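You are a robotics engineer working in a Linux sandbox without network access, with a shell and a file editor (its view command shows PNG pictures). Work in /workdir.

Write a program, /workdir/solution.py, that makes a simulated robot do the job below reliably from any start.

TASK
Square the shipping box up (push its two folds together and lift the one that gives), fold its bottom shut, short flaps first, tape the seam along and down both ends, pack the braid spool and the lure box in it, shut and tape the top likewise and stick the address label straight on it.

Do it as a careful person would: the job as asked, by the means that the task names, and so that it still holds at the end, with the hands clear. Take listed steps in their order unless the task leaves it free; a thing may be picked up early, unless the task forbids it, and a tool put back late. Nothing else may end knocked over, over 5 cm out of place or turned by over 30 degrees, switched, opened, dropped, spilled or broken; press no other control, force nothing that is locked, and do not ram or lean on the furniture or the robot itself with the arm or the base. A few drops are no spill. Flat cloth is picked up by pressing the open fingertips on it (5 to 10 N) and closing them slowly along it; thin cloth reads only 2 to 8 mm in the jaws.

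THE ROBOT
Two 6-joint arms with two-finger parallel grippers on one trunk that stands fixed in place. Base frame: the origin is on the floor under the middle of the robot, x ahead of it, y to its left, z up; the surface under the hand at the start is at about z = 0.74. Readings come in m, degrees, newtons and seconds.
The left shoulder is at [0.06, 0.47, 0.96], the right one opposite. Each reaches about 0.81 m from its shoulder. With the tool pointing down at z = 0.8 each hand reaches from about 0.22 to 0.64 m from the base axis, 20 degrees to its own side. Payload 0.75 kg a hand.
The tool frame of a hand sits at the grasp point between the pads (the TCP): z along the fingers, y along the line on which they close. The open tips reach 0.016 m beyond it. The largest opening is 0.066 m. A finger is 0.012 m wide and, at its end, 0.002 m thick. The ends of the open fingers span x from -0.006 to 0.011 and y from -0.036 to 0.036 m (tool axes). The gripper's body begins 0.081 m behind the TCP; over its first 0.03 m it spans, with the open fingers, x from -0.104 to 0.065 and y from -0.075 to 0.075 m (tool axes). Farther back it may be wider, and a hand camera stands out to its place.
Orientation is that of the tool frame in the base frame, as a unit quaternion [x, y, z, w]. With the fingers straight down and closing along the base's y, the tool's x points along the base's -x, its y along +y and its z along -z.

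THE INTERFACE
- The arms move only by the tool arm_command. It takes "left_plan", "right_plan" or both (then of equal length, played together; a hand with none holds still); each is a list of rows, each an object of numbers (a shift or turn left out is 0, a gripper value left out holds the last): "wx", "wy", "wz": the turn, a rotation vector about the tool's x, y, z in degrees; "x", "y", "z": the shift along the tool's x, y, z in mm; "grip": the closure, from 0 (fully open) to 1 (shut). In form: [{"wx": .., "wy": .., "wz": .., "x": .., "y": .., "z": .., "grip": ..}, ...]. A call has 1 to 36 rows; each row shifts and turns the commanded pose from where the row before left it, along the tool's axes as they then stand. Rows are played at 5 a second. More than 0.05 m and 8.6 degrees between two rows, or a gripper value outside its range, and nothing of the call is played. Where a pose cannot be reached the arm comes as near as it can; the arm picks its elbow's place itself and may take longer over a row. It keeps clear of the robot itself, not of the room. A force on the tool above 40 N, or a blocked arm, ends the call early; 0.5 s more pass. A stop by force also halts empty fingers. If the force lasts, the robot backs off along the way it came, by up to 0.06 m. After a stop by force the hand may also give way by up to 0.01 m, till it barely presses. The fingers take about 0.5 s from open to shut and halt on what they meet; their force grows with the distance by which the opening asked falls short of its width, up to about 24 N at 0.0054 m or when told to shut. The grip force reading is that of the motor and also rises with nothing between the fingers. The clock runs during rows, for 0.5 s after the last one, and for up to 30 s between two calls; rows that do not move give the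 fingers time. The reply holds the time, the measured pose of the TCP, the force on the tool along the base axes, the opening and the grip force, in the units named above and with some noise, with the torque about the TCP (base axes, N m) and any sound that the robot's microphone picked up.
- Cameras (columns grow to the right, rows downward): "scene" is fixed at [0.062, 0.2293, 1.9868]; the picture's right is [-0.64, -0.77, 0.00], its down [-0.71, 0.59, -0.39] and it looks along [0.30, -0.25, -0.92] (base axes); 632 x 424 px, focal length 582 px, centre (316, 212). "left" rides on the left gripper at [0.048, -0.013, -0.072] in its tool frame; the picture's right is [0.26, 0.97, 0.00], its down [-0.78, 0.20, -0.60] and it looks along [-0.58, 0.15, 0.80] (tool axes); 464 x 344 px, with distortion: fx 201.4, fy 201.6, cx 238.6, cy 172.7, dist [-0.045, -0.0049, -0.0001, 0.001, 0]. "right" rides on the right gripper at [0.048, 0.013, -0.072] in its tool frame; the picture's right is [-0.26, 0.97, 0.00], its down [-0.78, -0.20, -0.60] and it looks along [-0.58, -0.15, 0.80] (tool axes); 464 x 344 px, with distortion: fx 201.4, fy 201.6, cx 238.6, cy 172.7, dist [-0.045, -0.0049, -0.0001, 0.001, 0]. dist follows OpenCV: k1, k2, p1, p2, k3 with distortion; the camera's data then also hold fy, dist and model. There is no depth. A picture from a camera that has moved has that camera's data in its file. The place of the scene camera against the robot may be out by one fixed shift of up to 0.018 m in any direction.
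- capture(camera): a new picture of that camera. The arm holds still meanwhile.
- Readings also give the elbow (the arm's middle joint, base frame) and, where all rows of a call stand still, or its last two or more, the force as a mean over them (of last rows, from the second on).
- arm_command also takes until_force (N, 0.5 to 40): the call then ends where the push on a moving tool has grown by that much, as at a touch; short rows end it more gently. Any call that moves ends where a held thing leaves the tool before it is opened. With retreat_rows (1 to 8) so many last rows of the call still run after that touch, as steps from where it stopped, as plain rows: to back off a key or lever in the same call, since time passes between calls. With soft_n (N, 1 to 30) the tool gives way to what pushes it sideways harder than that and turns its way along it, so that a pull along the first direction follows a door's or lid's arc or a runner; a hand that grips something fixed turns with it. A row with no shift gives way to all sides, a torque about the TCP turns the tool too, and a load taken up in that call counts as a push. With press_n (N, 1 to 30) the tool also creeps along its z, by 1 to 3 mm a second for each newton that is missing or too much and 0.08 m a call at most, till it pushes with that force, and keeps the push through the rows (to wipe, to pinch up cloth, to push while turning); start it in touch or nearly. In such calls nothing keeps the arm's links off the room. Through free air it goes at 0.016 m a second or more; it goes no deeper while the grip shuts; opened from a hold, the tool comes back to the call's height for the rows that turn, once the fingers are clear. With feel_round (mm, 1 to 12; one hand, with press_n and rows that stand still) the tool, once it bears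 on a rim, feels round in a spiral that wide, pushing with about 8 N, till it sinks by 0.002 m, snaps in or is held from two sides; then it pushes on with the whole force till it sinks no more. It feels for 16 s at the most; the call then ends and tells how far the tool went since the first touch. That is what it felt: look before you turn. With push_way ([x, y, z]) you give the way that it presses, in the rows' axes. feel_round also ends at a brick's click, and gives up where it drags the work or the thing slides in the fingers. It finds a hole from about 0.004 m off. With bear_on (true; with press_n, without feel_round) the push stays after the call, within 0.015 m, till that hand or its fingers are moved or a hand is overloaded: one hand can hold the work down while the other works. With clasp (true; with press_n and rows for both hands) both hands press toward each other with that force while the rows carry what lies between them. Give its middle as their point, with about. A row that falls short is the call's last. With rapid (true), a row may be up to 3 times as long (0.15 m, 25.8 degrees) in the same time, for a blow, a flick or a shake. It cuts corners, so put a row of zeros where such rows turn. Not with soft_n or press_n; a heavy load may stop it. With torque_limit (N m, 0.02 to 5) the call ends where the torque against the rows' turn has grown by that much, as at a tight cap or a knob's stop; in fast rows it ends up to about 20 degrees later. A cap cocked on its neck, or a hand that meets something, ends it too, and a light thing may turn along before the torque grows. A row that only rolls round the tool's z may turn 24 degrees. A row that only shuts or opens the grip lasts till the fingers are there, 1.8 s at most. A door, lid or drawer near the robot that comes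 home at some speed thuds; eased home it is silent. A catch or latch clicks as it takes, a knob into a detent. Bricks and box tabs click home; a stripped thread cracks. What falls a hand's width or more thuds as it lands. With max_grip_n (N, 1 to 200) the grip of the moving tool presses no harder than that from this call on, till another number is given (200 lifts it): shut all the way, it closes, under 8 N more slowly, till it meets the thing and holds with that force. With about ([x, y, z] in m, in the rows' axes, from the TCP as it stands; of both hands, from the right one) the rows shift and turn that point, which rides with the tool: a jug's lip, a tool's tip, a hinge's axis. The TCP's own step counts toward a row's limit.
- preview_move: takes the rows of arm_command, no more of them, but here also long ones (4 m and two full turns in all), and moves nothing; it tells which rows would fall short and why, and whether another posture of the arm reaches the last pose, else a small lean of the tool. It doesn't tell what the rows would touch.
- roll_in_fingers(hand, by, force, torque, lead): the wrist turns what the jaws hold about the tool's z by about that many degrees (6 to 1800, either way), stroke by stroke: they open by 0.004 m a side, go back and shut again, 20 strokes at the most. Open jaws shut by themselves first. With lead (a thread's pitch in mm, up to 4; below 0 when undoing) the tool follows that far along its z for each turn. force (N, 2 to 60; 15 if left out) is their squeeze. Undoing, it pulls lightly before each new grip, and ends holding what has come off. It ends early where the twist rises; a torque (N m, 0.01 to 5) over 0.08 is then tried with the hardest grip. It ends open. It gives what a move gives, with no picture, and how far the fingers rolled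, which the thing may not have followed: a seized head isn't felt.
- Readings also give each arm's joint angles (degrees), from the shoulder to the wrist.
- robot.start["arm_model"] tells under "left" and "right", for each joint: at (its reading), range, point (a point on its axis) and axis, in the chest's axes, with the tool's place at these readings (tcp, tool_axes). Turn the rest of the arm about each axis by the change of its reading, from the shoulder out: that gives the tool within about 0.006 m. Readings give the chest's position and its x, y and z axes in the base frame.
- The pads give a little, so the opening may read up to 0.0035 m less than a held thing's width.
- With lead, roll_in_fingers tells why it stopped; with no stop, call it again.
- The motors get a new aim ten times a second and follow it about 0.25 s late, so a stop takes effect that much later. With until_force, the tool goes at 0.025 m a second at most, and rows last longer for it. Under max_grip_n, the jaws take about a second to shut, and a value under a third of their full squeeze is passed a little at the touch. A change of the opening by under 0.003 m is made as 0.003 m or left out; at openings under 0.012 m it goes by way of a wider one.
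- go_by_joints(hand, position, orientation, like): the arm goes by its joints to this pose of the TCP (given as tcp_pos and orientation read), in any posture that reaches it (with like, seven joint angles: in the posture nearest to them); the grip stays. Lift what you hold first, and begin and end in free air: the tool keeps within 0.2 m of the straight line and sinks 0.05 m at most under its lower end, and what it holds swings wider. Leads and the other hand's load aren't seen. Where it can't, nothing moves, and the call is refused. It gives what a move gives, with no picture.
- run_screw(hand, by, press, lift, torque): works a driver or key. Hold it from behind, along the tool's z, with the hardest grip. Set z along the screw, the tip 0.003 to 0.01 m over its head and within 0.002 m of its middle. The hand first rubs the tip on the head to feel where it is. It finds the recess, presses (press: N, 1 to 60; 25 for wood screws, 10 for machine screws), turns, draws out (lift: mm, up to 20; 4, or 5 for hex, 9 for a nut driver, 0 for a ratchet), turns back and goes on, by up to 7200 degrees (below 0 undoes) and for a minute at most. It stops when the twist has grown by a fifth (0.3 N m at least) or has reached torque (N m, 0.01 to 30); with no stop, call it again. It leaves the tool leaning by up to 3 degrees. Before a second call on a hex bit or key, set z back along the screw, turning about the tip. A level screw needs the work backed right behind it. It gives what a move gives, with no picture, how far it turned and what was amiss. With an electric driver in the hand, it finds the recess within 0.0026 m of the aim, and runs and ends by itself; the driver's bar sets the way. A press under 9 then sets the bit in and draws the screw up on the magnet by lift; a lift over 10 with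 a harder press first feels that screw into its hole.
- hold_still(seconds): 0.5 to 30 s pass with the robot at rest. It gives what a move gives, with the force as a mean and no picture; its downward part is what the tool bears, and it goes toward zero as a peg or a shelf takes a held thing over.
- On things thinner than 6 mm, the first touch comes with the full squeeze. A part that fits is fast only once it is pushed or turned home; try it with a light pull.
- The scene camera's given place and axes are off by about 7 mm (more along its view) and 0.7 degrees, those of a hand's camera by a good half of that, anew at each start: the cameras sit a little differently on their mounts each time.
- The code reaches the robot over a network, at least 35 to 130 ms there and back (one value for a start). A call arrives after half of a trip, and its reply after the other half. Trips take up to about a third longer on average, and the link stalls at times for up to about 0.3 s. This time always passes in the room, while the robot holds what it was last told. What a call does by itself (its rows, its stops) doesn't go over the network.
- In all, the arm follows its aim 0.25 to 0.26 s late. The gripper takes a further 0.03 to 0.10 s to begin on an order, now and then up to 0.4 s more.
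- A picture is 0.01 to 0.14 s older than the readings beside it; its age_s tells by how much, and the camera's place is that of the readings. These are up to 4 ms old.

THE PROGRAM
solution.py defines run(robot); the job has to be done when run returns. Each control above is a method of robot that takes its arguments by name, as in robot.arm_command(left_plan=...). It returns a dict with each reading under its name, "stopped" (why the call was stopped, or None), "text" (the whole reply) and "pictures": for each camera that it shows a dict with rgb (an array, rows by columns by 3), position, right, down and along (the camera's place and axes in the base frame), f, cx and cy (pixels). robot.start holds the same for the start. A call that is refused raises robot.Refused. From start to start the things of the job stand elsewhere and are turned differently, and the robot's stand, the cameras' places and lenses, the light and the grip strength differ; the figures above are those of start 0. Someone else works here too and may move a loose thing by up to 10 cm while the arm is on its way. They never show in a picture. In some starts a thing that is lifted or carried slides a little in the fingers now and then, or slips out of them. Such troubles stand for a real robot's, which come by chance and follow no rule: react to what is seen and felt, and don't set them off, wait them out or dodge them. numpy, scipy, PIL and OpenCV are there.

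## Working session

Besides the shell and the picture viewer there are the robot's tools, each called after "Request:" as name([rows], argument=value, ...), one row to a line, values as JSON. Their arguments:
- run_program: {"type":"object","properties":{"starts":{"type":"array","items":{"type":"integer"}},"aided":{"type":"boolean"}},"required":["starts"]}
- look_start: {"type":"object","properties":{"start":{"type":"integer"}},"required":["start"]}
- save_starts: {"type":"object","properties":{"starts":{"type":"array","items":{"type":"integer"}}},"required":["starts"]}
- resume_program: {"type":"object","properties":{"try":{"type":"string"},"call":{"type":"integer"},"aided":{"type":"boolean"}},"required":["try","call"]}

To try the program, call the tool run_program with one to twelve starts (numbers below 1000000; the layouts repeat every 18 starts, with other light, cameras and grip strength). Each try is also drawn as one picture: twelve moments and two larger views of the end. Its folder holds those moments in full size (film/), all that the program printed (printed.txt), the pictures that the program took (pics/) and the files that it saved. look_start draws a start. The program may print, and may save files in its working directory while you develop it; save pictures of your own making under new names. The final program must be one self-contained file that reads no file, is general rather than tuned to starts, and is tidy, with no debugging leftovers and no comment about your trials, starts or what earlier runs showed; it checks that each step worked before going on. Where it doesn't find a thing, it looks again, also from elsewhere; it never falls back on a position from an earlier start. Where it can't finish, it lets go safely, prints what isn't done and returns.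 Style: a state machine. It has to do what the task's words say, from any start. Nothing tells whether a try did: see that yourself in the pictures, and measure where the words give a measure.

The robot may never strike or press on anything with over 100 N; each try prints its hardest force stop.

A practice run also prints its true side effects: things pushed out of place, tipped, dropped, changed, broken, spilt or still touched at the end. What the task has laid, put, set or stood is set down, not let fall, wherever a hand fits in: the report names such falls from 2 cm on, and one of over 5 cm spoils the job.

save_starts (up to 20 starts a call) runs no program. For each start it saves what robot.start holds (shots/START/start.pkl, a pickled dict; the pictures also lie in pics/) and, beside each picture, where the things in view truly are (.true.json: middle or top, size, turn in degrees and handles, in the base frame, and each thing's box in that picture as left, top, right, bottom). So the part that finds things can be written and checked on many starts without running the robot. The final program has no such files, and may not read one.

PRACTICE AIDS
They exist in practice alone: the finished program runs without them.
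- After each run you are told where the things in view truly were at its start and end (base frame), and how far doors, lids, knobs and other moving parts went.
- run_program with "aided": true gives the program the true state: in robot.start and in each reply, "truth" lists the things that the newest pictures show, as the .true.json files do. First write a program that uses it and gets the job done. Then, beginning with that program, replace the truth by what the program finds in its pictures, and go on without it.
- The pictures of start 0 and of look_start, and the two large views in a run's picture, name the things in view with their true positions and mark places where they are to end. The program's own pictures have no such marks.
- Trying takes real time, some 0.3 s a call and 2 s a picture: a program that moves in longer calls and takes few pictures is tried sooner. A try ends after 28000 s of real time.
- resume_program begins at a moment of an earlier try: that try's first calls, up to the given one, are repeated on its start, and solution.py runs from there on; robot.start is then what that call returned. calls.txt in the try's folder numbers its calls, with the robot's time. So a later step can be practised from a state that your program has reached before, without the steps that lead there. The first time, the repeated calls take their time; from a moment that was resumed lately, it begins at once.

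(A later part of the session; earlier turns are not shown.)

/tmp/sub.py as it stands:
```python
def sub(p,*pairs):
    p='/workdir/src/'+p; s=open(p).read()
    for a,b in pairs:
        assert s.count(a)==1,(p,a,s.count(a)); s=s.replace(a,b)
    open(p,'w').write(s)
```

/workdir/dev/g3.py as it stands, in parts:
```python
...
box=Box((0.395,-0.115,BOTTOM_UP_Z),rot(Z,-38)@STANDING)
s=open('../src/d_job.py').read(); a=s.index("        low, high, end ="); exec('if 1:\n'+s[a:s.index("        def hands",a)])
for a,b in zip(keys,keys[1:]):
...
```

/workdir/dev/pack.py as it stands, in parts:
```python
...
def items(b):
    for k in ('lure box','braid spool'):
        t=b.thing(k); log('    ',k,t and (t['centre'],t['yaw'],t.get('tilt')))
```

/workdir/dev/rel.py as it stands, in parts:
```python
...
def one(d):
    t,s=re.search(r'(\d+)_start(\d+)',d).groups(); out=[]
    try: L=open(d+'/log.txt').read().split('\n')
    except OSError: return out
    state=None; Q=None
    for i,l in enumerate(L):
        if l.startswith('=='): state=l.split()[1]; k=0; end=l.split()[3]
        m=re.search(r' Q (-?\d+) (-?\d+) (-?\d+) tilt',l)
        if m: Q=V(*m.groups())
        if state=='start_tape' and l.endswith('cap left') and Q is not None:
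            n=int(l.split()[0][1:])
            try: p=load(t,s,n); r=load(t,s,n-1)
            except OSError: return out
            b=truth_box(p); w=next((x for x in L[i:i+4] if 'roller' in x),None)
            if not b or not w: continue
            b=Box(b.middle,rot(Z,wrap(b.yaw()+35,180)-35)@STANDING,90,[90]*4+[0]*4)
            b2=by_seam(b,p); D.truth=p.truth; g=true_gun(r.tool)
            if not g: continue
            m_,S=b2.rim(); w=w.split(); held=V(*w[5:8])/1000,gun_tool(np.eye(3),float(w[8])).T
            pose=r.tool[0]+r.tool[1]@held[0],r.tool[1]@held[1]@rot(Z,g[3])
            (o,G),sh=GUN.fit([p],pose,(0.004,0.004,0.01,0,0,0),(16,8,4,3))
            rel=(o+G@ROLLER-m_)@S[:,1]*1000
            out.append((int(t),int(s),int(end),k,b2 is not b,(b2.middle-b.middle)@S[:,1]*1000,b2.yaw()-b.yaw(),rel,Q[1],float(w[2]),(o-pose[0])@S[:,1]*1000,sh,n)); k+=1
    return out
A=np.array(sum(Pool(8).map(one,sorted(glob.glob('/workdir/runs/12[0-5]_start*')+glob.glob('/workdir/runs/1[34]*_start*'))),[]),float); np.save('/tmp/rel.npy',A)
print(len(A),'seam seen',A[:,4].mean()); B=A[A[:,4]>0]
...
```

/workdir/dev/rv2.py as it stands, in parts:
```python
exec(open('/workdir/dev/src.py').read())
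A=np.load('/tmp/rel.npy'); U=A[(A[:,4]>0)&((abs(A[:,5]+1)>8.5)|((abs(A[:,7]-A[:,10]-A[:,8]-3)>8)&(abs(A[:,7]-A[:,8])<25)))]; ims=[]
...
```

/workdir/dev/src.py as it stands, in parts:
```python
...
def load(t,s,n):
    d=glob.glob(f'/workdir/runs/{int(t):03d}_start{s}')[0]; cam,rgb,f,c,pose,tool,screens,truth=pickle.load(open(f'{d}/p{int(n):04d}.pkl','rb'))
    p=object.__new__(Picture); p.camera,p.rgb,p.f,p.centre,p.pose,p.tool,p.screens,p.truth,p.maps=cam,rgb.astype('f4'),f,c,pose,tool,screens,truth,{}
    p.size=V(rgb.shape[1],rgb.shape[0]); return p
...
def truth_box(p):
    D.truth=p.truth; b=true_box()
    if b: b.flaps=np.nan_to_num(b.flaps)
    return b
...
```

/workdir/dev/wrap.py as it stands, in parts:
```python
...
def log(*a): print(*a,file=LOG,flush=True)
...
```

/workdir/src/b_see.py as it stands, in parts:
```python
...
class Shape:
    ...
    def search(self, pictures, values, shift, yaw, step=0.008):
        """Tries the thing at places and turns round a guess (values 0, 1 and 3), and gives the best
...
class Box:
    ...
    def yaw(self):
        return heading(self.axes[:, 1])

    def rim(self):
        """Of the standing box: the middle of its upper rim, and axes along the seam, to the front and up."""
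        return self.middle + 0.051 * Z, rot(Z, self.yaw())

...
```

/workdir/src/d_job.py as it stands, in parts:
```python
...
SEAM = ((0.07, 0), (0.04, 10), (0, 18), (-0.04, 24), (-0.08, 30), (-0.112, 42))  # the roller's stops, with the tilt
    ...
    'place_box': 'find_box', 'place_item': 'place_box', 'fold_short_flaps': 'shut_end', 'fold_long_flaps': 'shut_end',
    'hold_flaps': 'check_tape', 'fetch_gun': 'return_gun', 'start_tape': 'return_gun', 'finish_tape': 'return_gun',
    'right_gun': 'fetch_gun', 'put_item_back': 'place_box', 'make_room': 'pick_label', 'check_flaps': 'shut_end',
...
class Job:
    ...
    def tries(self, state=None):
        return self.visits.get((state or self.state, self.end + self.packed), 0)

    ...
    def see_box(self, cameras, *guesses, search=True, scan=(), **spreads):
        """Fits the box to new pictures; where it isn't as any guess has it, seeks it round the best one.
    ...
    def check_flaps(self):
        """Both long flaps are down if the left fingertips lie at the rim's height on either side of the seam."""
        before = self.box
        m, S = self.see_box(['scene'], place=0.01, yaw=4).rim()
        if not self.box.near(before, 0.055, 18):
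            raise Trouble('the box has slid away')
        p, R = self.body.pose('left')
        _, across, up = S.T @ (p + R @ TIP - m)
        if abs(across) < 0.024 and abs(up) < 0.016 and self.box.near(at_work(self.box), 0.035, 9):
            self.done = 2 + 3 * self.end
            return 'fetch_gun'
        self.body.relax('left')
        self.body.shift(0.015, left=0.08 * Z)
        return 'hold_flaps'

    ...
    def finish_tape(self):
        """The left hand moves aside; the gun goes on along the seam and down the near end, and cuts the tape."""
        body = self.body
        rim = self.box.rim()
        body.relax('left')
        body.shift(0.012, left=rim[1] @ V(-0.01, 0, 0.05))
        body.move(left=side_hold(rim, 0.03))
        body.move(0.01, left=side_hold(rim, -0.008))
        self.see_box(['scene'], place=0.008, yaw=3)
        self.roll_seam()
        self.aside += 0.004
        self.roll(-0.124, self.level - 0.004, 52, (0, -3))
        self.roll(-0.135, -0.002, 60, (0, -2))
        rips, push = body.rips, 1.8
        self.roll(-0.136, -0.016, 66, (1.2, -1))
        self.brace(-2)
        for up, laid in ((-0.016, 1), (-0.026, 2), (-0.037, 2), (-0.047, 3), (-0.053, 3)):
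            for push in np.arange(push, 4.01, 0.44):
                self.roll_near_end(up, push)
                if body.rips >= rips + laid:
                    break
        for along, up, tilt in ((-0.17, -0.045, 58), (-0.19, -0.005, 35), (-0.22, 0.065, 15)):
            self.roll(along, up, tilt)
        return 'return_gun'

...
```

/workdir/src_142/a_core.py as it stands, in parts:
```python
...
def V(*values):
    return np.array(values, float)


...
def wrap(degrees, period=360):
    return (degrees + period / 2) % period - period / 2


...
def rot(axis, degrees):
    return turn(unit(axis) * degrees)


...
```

View /tmp/a.png

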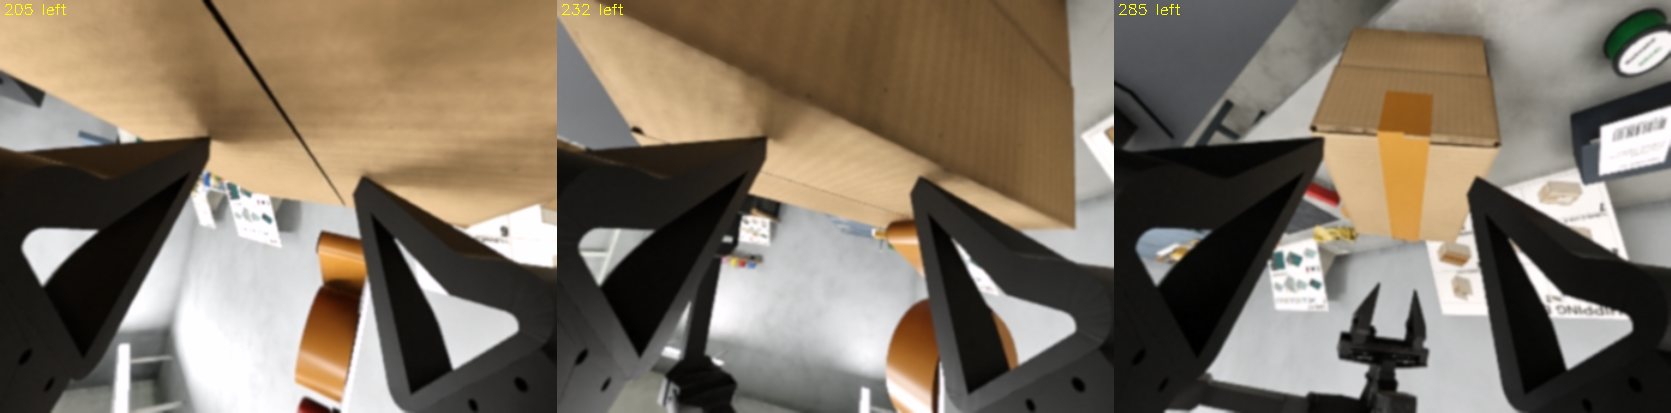

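```bash
cd /workdir && cat > dev/side.py <<'EOF'
exec(open('/workdir/dev/src.py').read())
import re
from multiprocessing import Pool
def one(d):
    t,s=re.search(r'(\d+)_start(\d+)',d).groups(); out=[]
    try: L=open(d+'/log.txt').read().split('\n')
    except OSError: return out
    state=None; b0=None
    for i,l in enumerate(L):
        if l.startswith('=='):
            state=l.split()[1]; end=l.split()[3]
            if state=='start_tape': b0=None
        try:
            if state=='start_tape' and l.endswith('cap left') and b0 is None: b0=truth_box(load(t,s,int(l.split()[0][1:])))
            if state=='finish_tape' and l.endswith('cap scene') and b0:
                b1=truth_box(load(t,s,int(l.split()[0][1:])))
                w=next((x for x in L[i:i+4] if 'ERR' in x),None)
                if not w or not b1: continue
                e=w.split('ERR')[1].replace('[',' ').replace(']',' ').split()
                S=rot(Z,wrap(b1.yaw()+35,180)-35); d_=(b1.middle-b0.middle)@S*1000; er=V(*e[:3])@S
                j=i; qs=[]; hs=0
                while j<len(L) and not L[j].startswith('== '):
                    m=re.search(r' Q (-?\d+) (-?\d+) (-?\d+) tilt (\d+)',L[j])
                    if m and -143<int(m[1])<-125 and int(m[3])<-12: qs.append(int(m[2]))
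                    j+=1
                nxt=[x.split()[1] for x in L[j:] if x.startswith('== ')][:5]
                if qs: out.append((int(t),int(s),int(end),d_[0],d_[1],wrap(b1.yaw()-b0.yaw(),180),er[0],er[1],float(e[5]),np.mean(qs),len(qs),'hold_flaps' in nxt))
        except OSError: return out
    return out
A=np.array(sum(Pool(8).map(one,sorted(glob.glob('/workdir/runs/12[0-5]_start*')+glob.glob('/workdir/runs/1[34]*_start*'))),[]),float)
def st(v): return f'{np.median(v):.1f}±{1.48*np.median(abs(v-np.median(v))):.1f} sd {v.std():.1f}[{v.min():.0f},{v.max():.0f}]'
print(len(A))
for k,n in enumerate('moved_along moved_across moved_yaw err_along err_across err_yaw Qnear n'.split()): print(n,st(A[:,3+k]))
np.set_printoptions(suppress=True,linewidth=200,precision=1)
print(A[np.argsort(A[:,9])][:14]); print(A[np.argsort(A[:,9])][-8:]); print(A[A[:,11]>0])
print(np.linalg.lstsq(np.c_[np.ones(len(A)),A[:,7],A[:,8]],A[:,9],rcond=None)[0])
EOF
python3 dev/side.py
```

```text
114
moved_along -0.6±0.4 sd 1.8[-17,1]
moved_across -2.0±2.8 sd 2.0[-6,6]
moved_yaw 0.0±0.0 sd 0.2[-1,0]
err_along 0.1±4.3 sd 4.0[-9,10]
err_across -0.1±3.1 sd 3.6[-6,12]
err_yaw -0.2±0.5 sd 0.9[-2,4]
Qnear -3.4±5.3 sd 7.4[-29,9]
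n 8.5±3.7 sd 2.2[4,11]
[[137.  232.    0.   -0.7  -3.9   0.    9.9  12.    4.1 -28.8   9.    1. ]
 [140.  232.    0.   -1.2  -3.4   0.    3.5   3.7   1.9 -25.2  11.    1. ]
 [125.   85.    1.    1.1  -0.8  -0.   -1.1  -1.9   0.5 -25.2   6.    0. ]
 [122.   74.    1.   -0.6  -0.4  -0.2   8.5   8.8   0.6 -24.8  10.    0. ]
 [125.   85.    1.   -0.4  -0.3   0.   -0.3  -1.4  -0.1 -24.2   5.    0. ]
 [125.   99.    1.   -0.1   0.2   0.   -4.7  -5.5  -0.1 -21.5  11.    0. ]
 [120.   80.    1.   -0.6  -0.    0.    0.3   1.4  -0.2 -21.1  10.    1. ]
 [125.   88.    1.   -0.6  -0.1   0.    3.4   2.1  -0.6 -19.1   8.    0. ]
 [140.  232.    0.   -5.4  -3.2  -0.2   1.6   4.7   0.9 -19.    5.    1. ]
 [120.   60.    1.   -0.   -0.    0.   -2.5   1.9   0.2 -15.7  11.    0. ]
 [137.  232.    1.   -0.5   0.1   0.    9.9   6.8   1.4 -15.4   7.    0. ]
 [140.   42.    1.  -16.5  -0.1  -0.5  -3.9   2.1   0.7 -14.5   6.    0. ]
 [125.   85.    0.   -0.6  -4.3   0.    0.5  -2.2   0.1 -14.3  11.    0. ]
 [122.   74.    0.   -1.4  -3.5   0.1  10.   10.    2.3 -13.7   7.    0. ]]
[[120.   57.    0.   -0.5  -2.9   0.    3.6  -0.1  -1.7   5.4  11.    0. ]
 [120.   67.    0.   -1.   -3.7   0.    1.    2.   -2.4   5.6   8.    0. ]
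 [120.   68.    0.   -2.4   5.5  -0.7  -0.4   7.8   0.3   6.3  10.    1. ]
 [125.   86.    0.   -1.6  -2.7  -0.1   7.9   6.2  -1.4   6.7  11.    0. ]
 [120.   68.    0.   -2.2  -4.4  -0.   -0.2   7.8   0.4   8.2   6.    0. ]
 [140.  235.    0.   -1.   -2.5   0.1   1.9   6.1  -1.7   8.4  11.    0. ]
 [140.  225.    0.   -0.9  -3.    0.   -3.8  -1.6  -1.8   8.8  11.    0. ]
 [125.   99.    0.   -0.4  -2.    0.   -3.   -1.   -2.1   9.2  11.    0. ]]
[[120.   68.    0.   -2.4   5.5  -0.7  -0.4   7.8   0.3   6.3  10.    1. ]
 [120.   80.    1.   -0.6  -0.    0.    0.3   1.4  -0.2 -21.1  10.    1. ]
 [137.  232.    0.   -0.7  -3.9   0.    9.9  12.    4.1 -28.8   9.    1. ]
 [140.  232.    0.   -1.2  -3.4   0.    3.5   3.7   1.9 -25.2  11.    1. ]
 [140.  232.    0.   -5.4  -3.2  -0.2   1.6   4.7   0.9 -19.    5.    1. ]]
[-5.1  0.2 -4.7]
```

```bash
cd /workdir && cat > /tmp/cf.py <<'EOF'
import glob,re,numpy as np,collections
R=collections.defaultdict(list)
for d in sorted(glob.glob('/workdir/runs/12[0-5]_start*')+glob.glob('/workdir/runs/1[34]*_start*')):
    try: L=open(d+'/log.txt').read().split('\n')
    except OSError: continue
    prev=None
    for l in L:
        if l.startswith('=='): state=l.split()[1]; end=l.split()[3]
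        if 'ERR' in l and 'seen' in l:
            e=l.split('ERR')[1].replace('[',' ').replace(']',' ').split(); y=float(l.split()[5])
            R[state,end].append((float(e[5]),0 if prev is None else (y-float(e[5]))-prev)); prev=y
def st(v): v=np.array(v); return f'{np.median(v):.1f}±{1.48*np.median(abs(v-np.median(v))):.1f} sd {v.std():.1f}[{v.min():.1f},{v.max():.1f}]'
for k,v in R.items():
    v=np.array(v); v=(v+90)%180-90
    if k[0] in('check_flaps','finish_tape','check_tape','fold_short_flaps'): print(k,len(v),'err',st(v[:,0]),'true-prev seen',st(v[:,1]))
EOF
python3 /tmp/cf.py; grep -n "def fit" -A42 src/b_see.py | sed -n 1,60p
```

```text
('fold_short_flaps', '0') 122 err -0.3±0.6 sd 0.9[-2.8,2.9] true-prev seen -0.3±1.2 sd 1.1[-4.0,2.5]
('check_flaps', '0') 87 err -0.2±1.0 sd 1.0[-4.1,1.2] true-prev seen 2.3±2.5 sd 2.7[-13.6,7.2]
('finish_tape', '0') 78 err 0.0±0.9 sd 1.2[-2.4,4.1] true-prev seen 0.2±1.0 sd 1.0[-1.3,3.7]
('check_tape', '0') 86 err 0.0±0.3 sd 0.5[-1.2,1.6] true-prev seen 0.1±1.3 sd 2.0[-13.8,3.6]
('fold_short_flaps', '1') 104 err -0.1±0.4 sd 0.5[-0.9,2.2] true-prev seen -0.3±0.6 sd 0.9[-6.5,1.3]
('check_flaps', '1') 60 err -0.3±0.4 sd 0.6[-1.4,3.1] true-prev seen 2.5±1.6 sd 1.6[-0.6,5.6]
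('finish_tape', '1') 54 err -0.1±0.4 sd 0.5[-1.1,1.4] true-prev seen 0.1±0.5 sd 0.7[-3.1,1.2]
('check_tape', '1') 59 err 0.2±0.3 sd 0.3[-0.4,1.1] true-prev seen 0.3±0.7 sd 0.7[-2.0,2.0]
165:    def fit(self, pictures, values, spread, reaches=(12, 6, 3, 3), adjust=None, extra=None, also=()):
166-        """Fits the values to the pictures, each held near its guess by its spread (0 fixes it).
167-
168-        `adjust` sets the pictures' poses from the values, `extra` adds residuals in pixels, and
169-        `also` names shapes of other colours that share the values.
170-        Gives the values, the share of the outline that lies on an edge, and the values' spreads.
171-        """
172-        guess, spread = np.array(values, float), np.array(spread, float)
173-        free, z = np.flatnonzero(spread), np.zeros(np.count_nonzero(spread))
174-
175-        def unpack(z):
176-            x = guess.copy()
177-            x[free] += z * spread[free]
178-            if adjust:
179-                adjust(x)
180-            return x
181-
182-        def residuals(z):
183-            x = unpack(z)
184-            solids = {shape: shape.build(x) for shape in (self, *also)}
185-            parts = [((picture.project(self.points(solids[shape], ids, places)) - found) * normals).sum(1)
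186-                     for shape, picture, ids, places, found, normals in matches]
187-            return np.concatenate(parts + ([extra(x)] if extra else []))
188-
189-        for reach in reaches:
190-            x, matches, total = unpack(z), [], 0
191-            for shape, picture in itertools.product((self, *also), pictures):
192-                ids, places, pixels, normals = shape.outline(picture, x)
193-                found, clear = picture.edges(shape.colour, pixels, normals, reach)
194-                matches.append((shape, picture, ids[clear], places[clear], found[clear], normals[clear]))
195-                total += len(ids)
196-            r = residuals(z)
197-            J = np.column_stack([(residuals(z + 1e-3 * e) - r) / 1e-3 for e in np.eye(len(z))])
198-            z0 = z
199-            for _ in range(5):
200-                now = r + J @ (z - z0)
201-                weights = 1 / (1 + (now / (reach / 4)) ** 2) / (0.6 + reach / 8) ** 2
202-                information = J.T @ (J * weights[:, None]) + np.eye(len(z))
203-                z = z - np.linalg.solve(information, J.T @ (weights * now) + z)
204-        share = np.count_nonzero(np.abs(residuals(z)) < 1.5) / max(total, 20)
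205-        left = np.zeros(len(guess))
206-        left[free] = spread[free] * np.sqrt(np.diag(np.linalg.inv(information)))
207-        return unpack(z), share, left
--
262:    def fit(self, pictures, pose, spread, reaches=(24, 12, 6, 3, 3)):
263-        """The pose that fits the pictures, and the share of the outline that bears it out."""
264-        first, *others = self.shapes(pose)
265-        x, share, _ = first.fit(pictures, np.zeros(6), spread, reaches, also=others)
266-        return self.pose(pose, x), share
267-
268-    def refit(self, pictures, pose):
269-        """Fits the lying thing, also from either side of its pose, lest one edge be taken for the next."""
270-        fits = {by: self.fit(pictures, shifted(pose, by * pose[1][:, 0]), (0.01, 0.01, 0, 5, 0, 0))
271-                for by in (0, -0.012, 0.012)}
272-        return fits[max(fits, key=lambda by: fits[by][1] - 8 * abs(by))]
273-
274-    def find(self, pictures, middle, shift, yaw):
275-        """Seeks the thing as it lies, round a place and within so many degrees."""
276-        origin = np.zeros(3), np.eye(3)
277-        x, contrast = self.shapes(origin)[0].search(pictures, np.r_[middle, 0, 0, 0], shift, yaw,
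```

```bash
cd /workdir && cat > /tmp/e2.py <<'EOF'
exec(open('/tmp/sub.py').read())
sub('d_job.py',
("self.see_box(['scene'], place=0.008, yaw=3)","self.see_box(['scene'], place=0.008)"),
("m, S = self.see_box(['scene'], place=0.01, yaw=4).rim()","m, S = self.see_box(['scene'], place=0.01, yaw=0 if self.tries('finish_tape') else 4).rim()"),
)
EOF
python3 /tmp/e2.py; cat > dev/x_seam.py <<'EOF'
_bs=by_seam
def by_seam(box,p):
    b=_bs(box,p); log('      SEAM',b is not box,round((b.middle-box.middle)@box.rim()[1][:,1]*1000,1),round(b.yaw()-box.yaw(),1)); return b
EOF
python3 dev/mk.py x=x_seam.py; df -h /workdir | tail -1
```

```text
/dev/vda        252G   19G   63G  24% /
```

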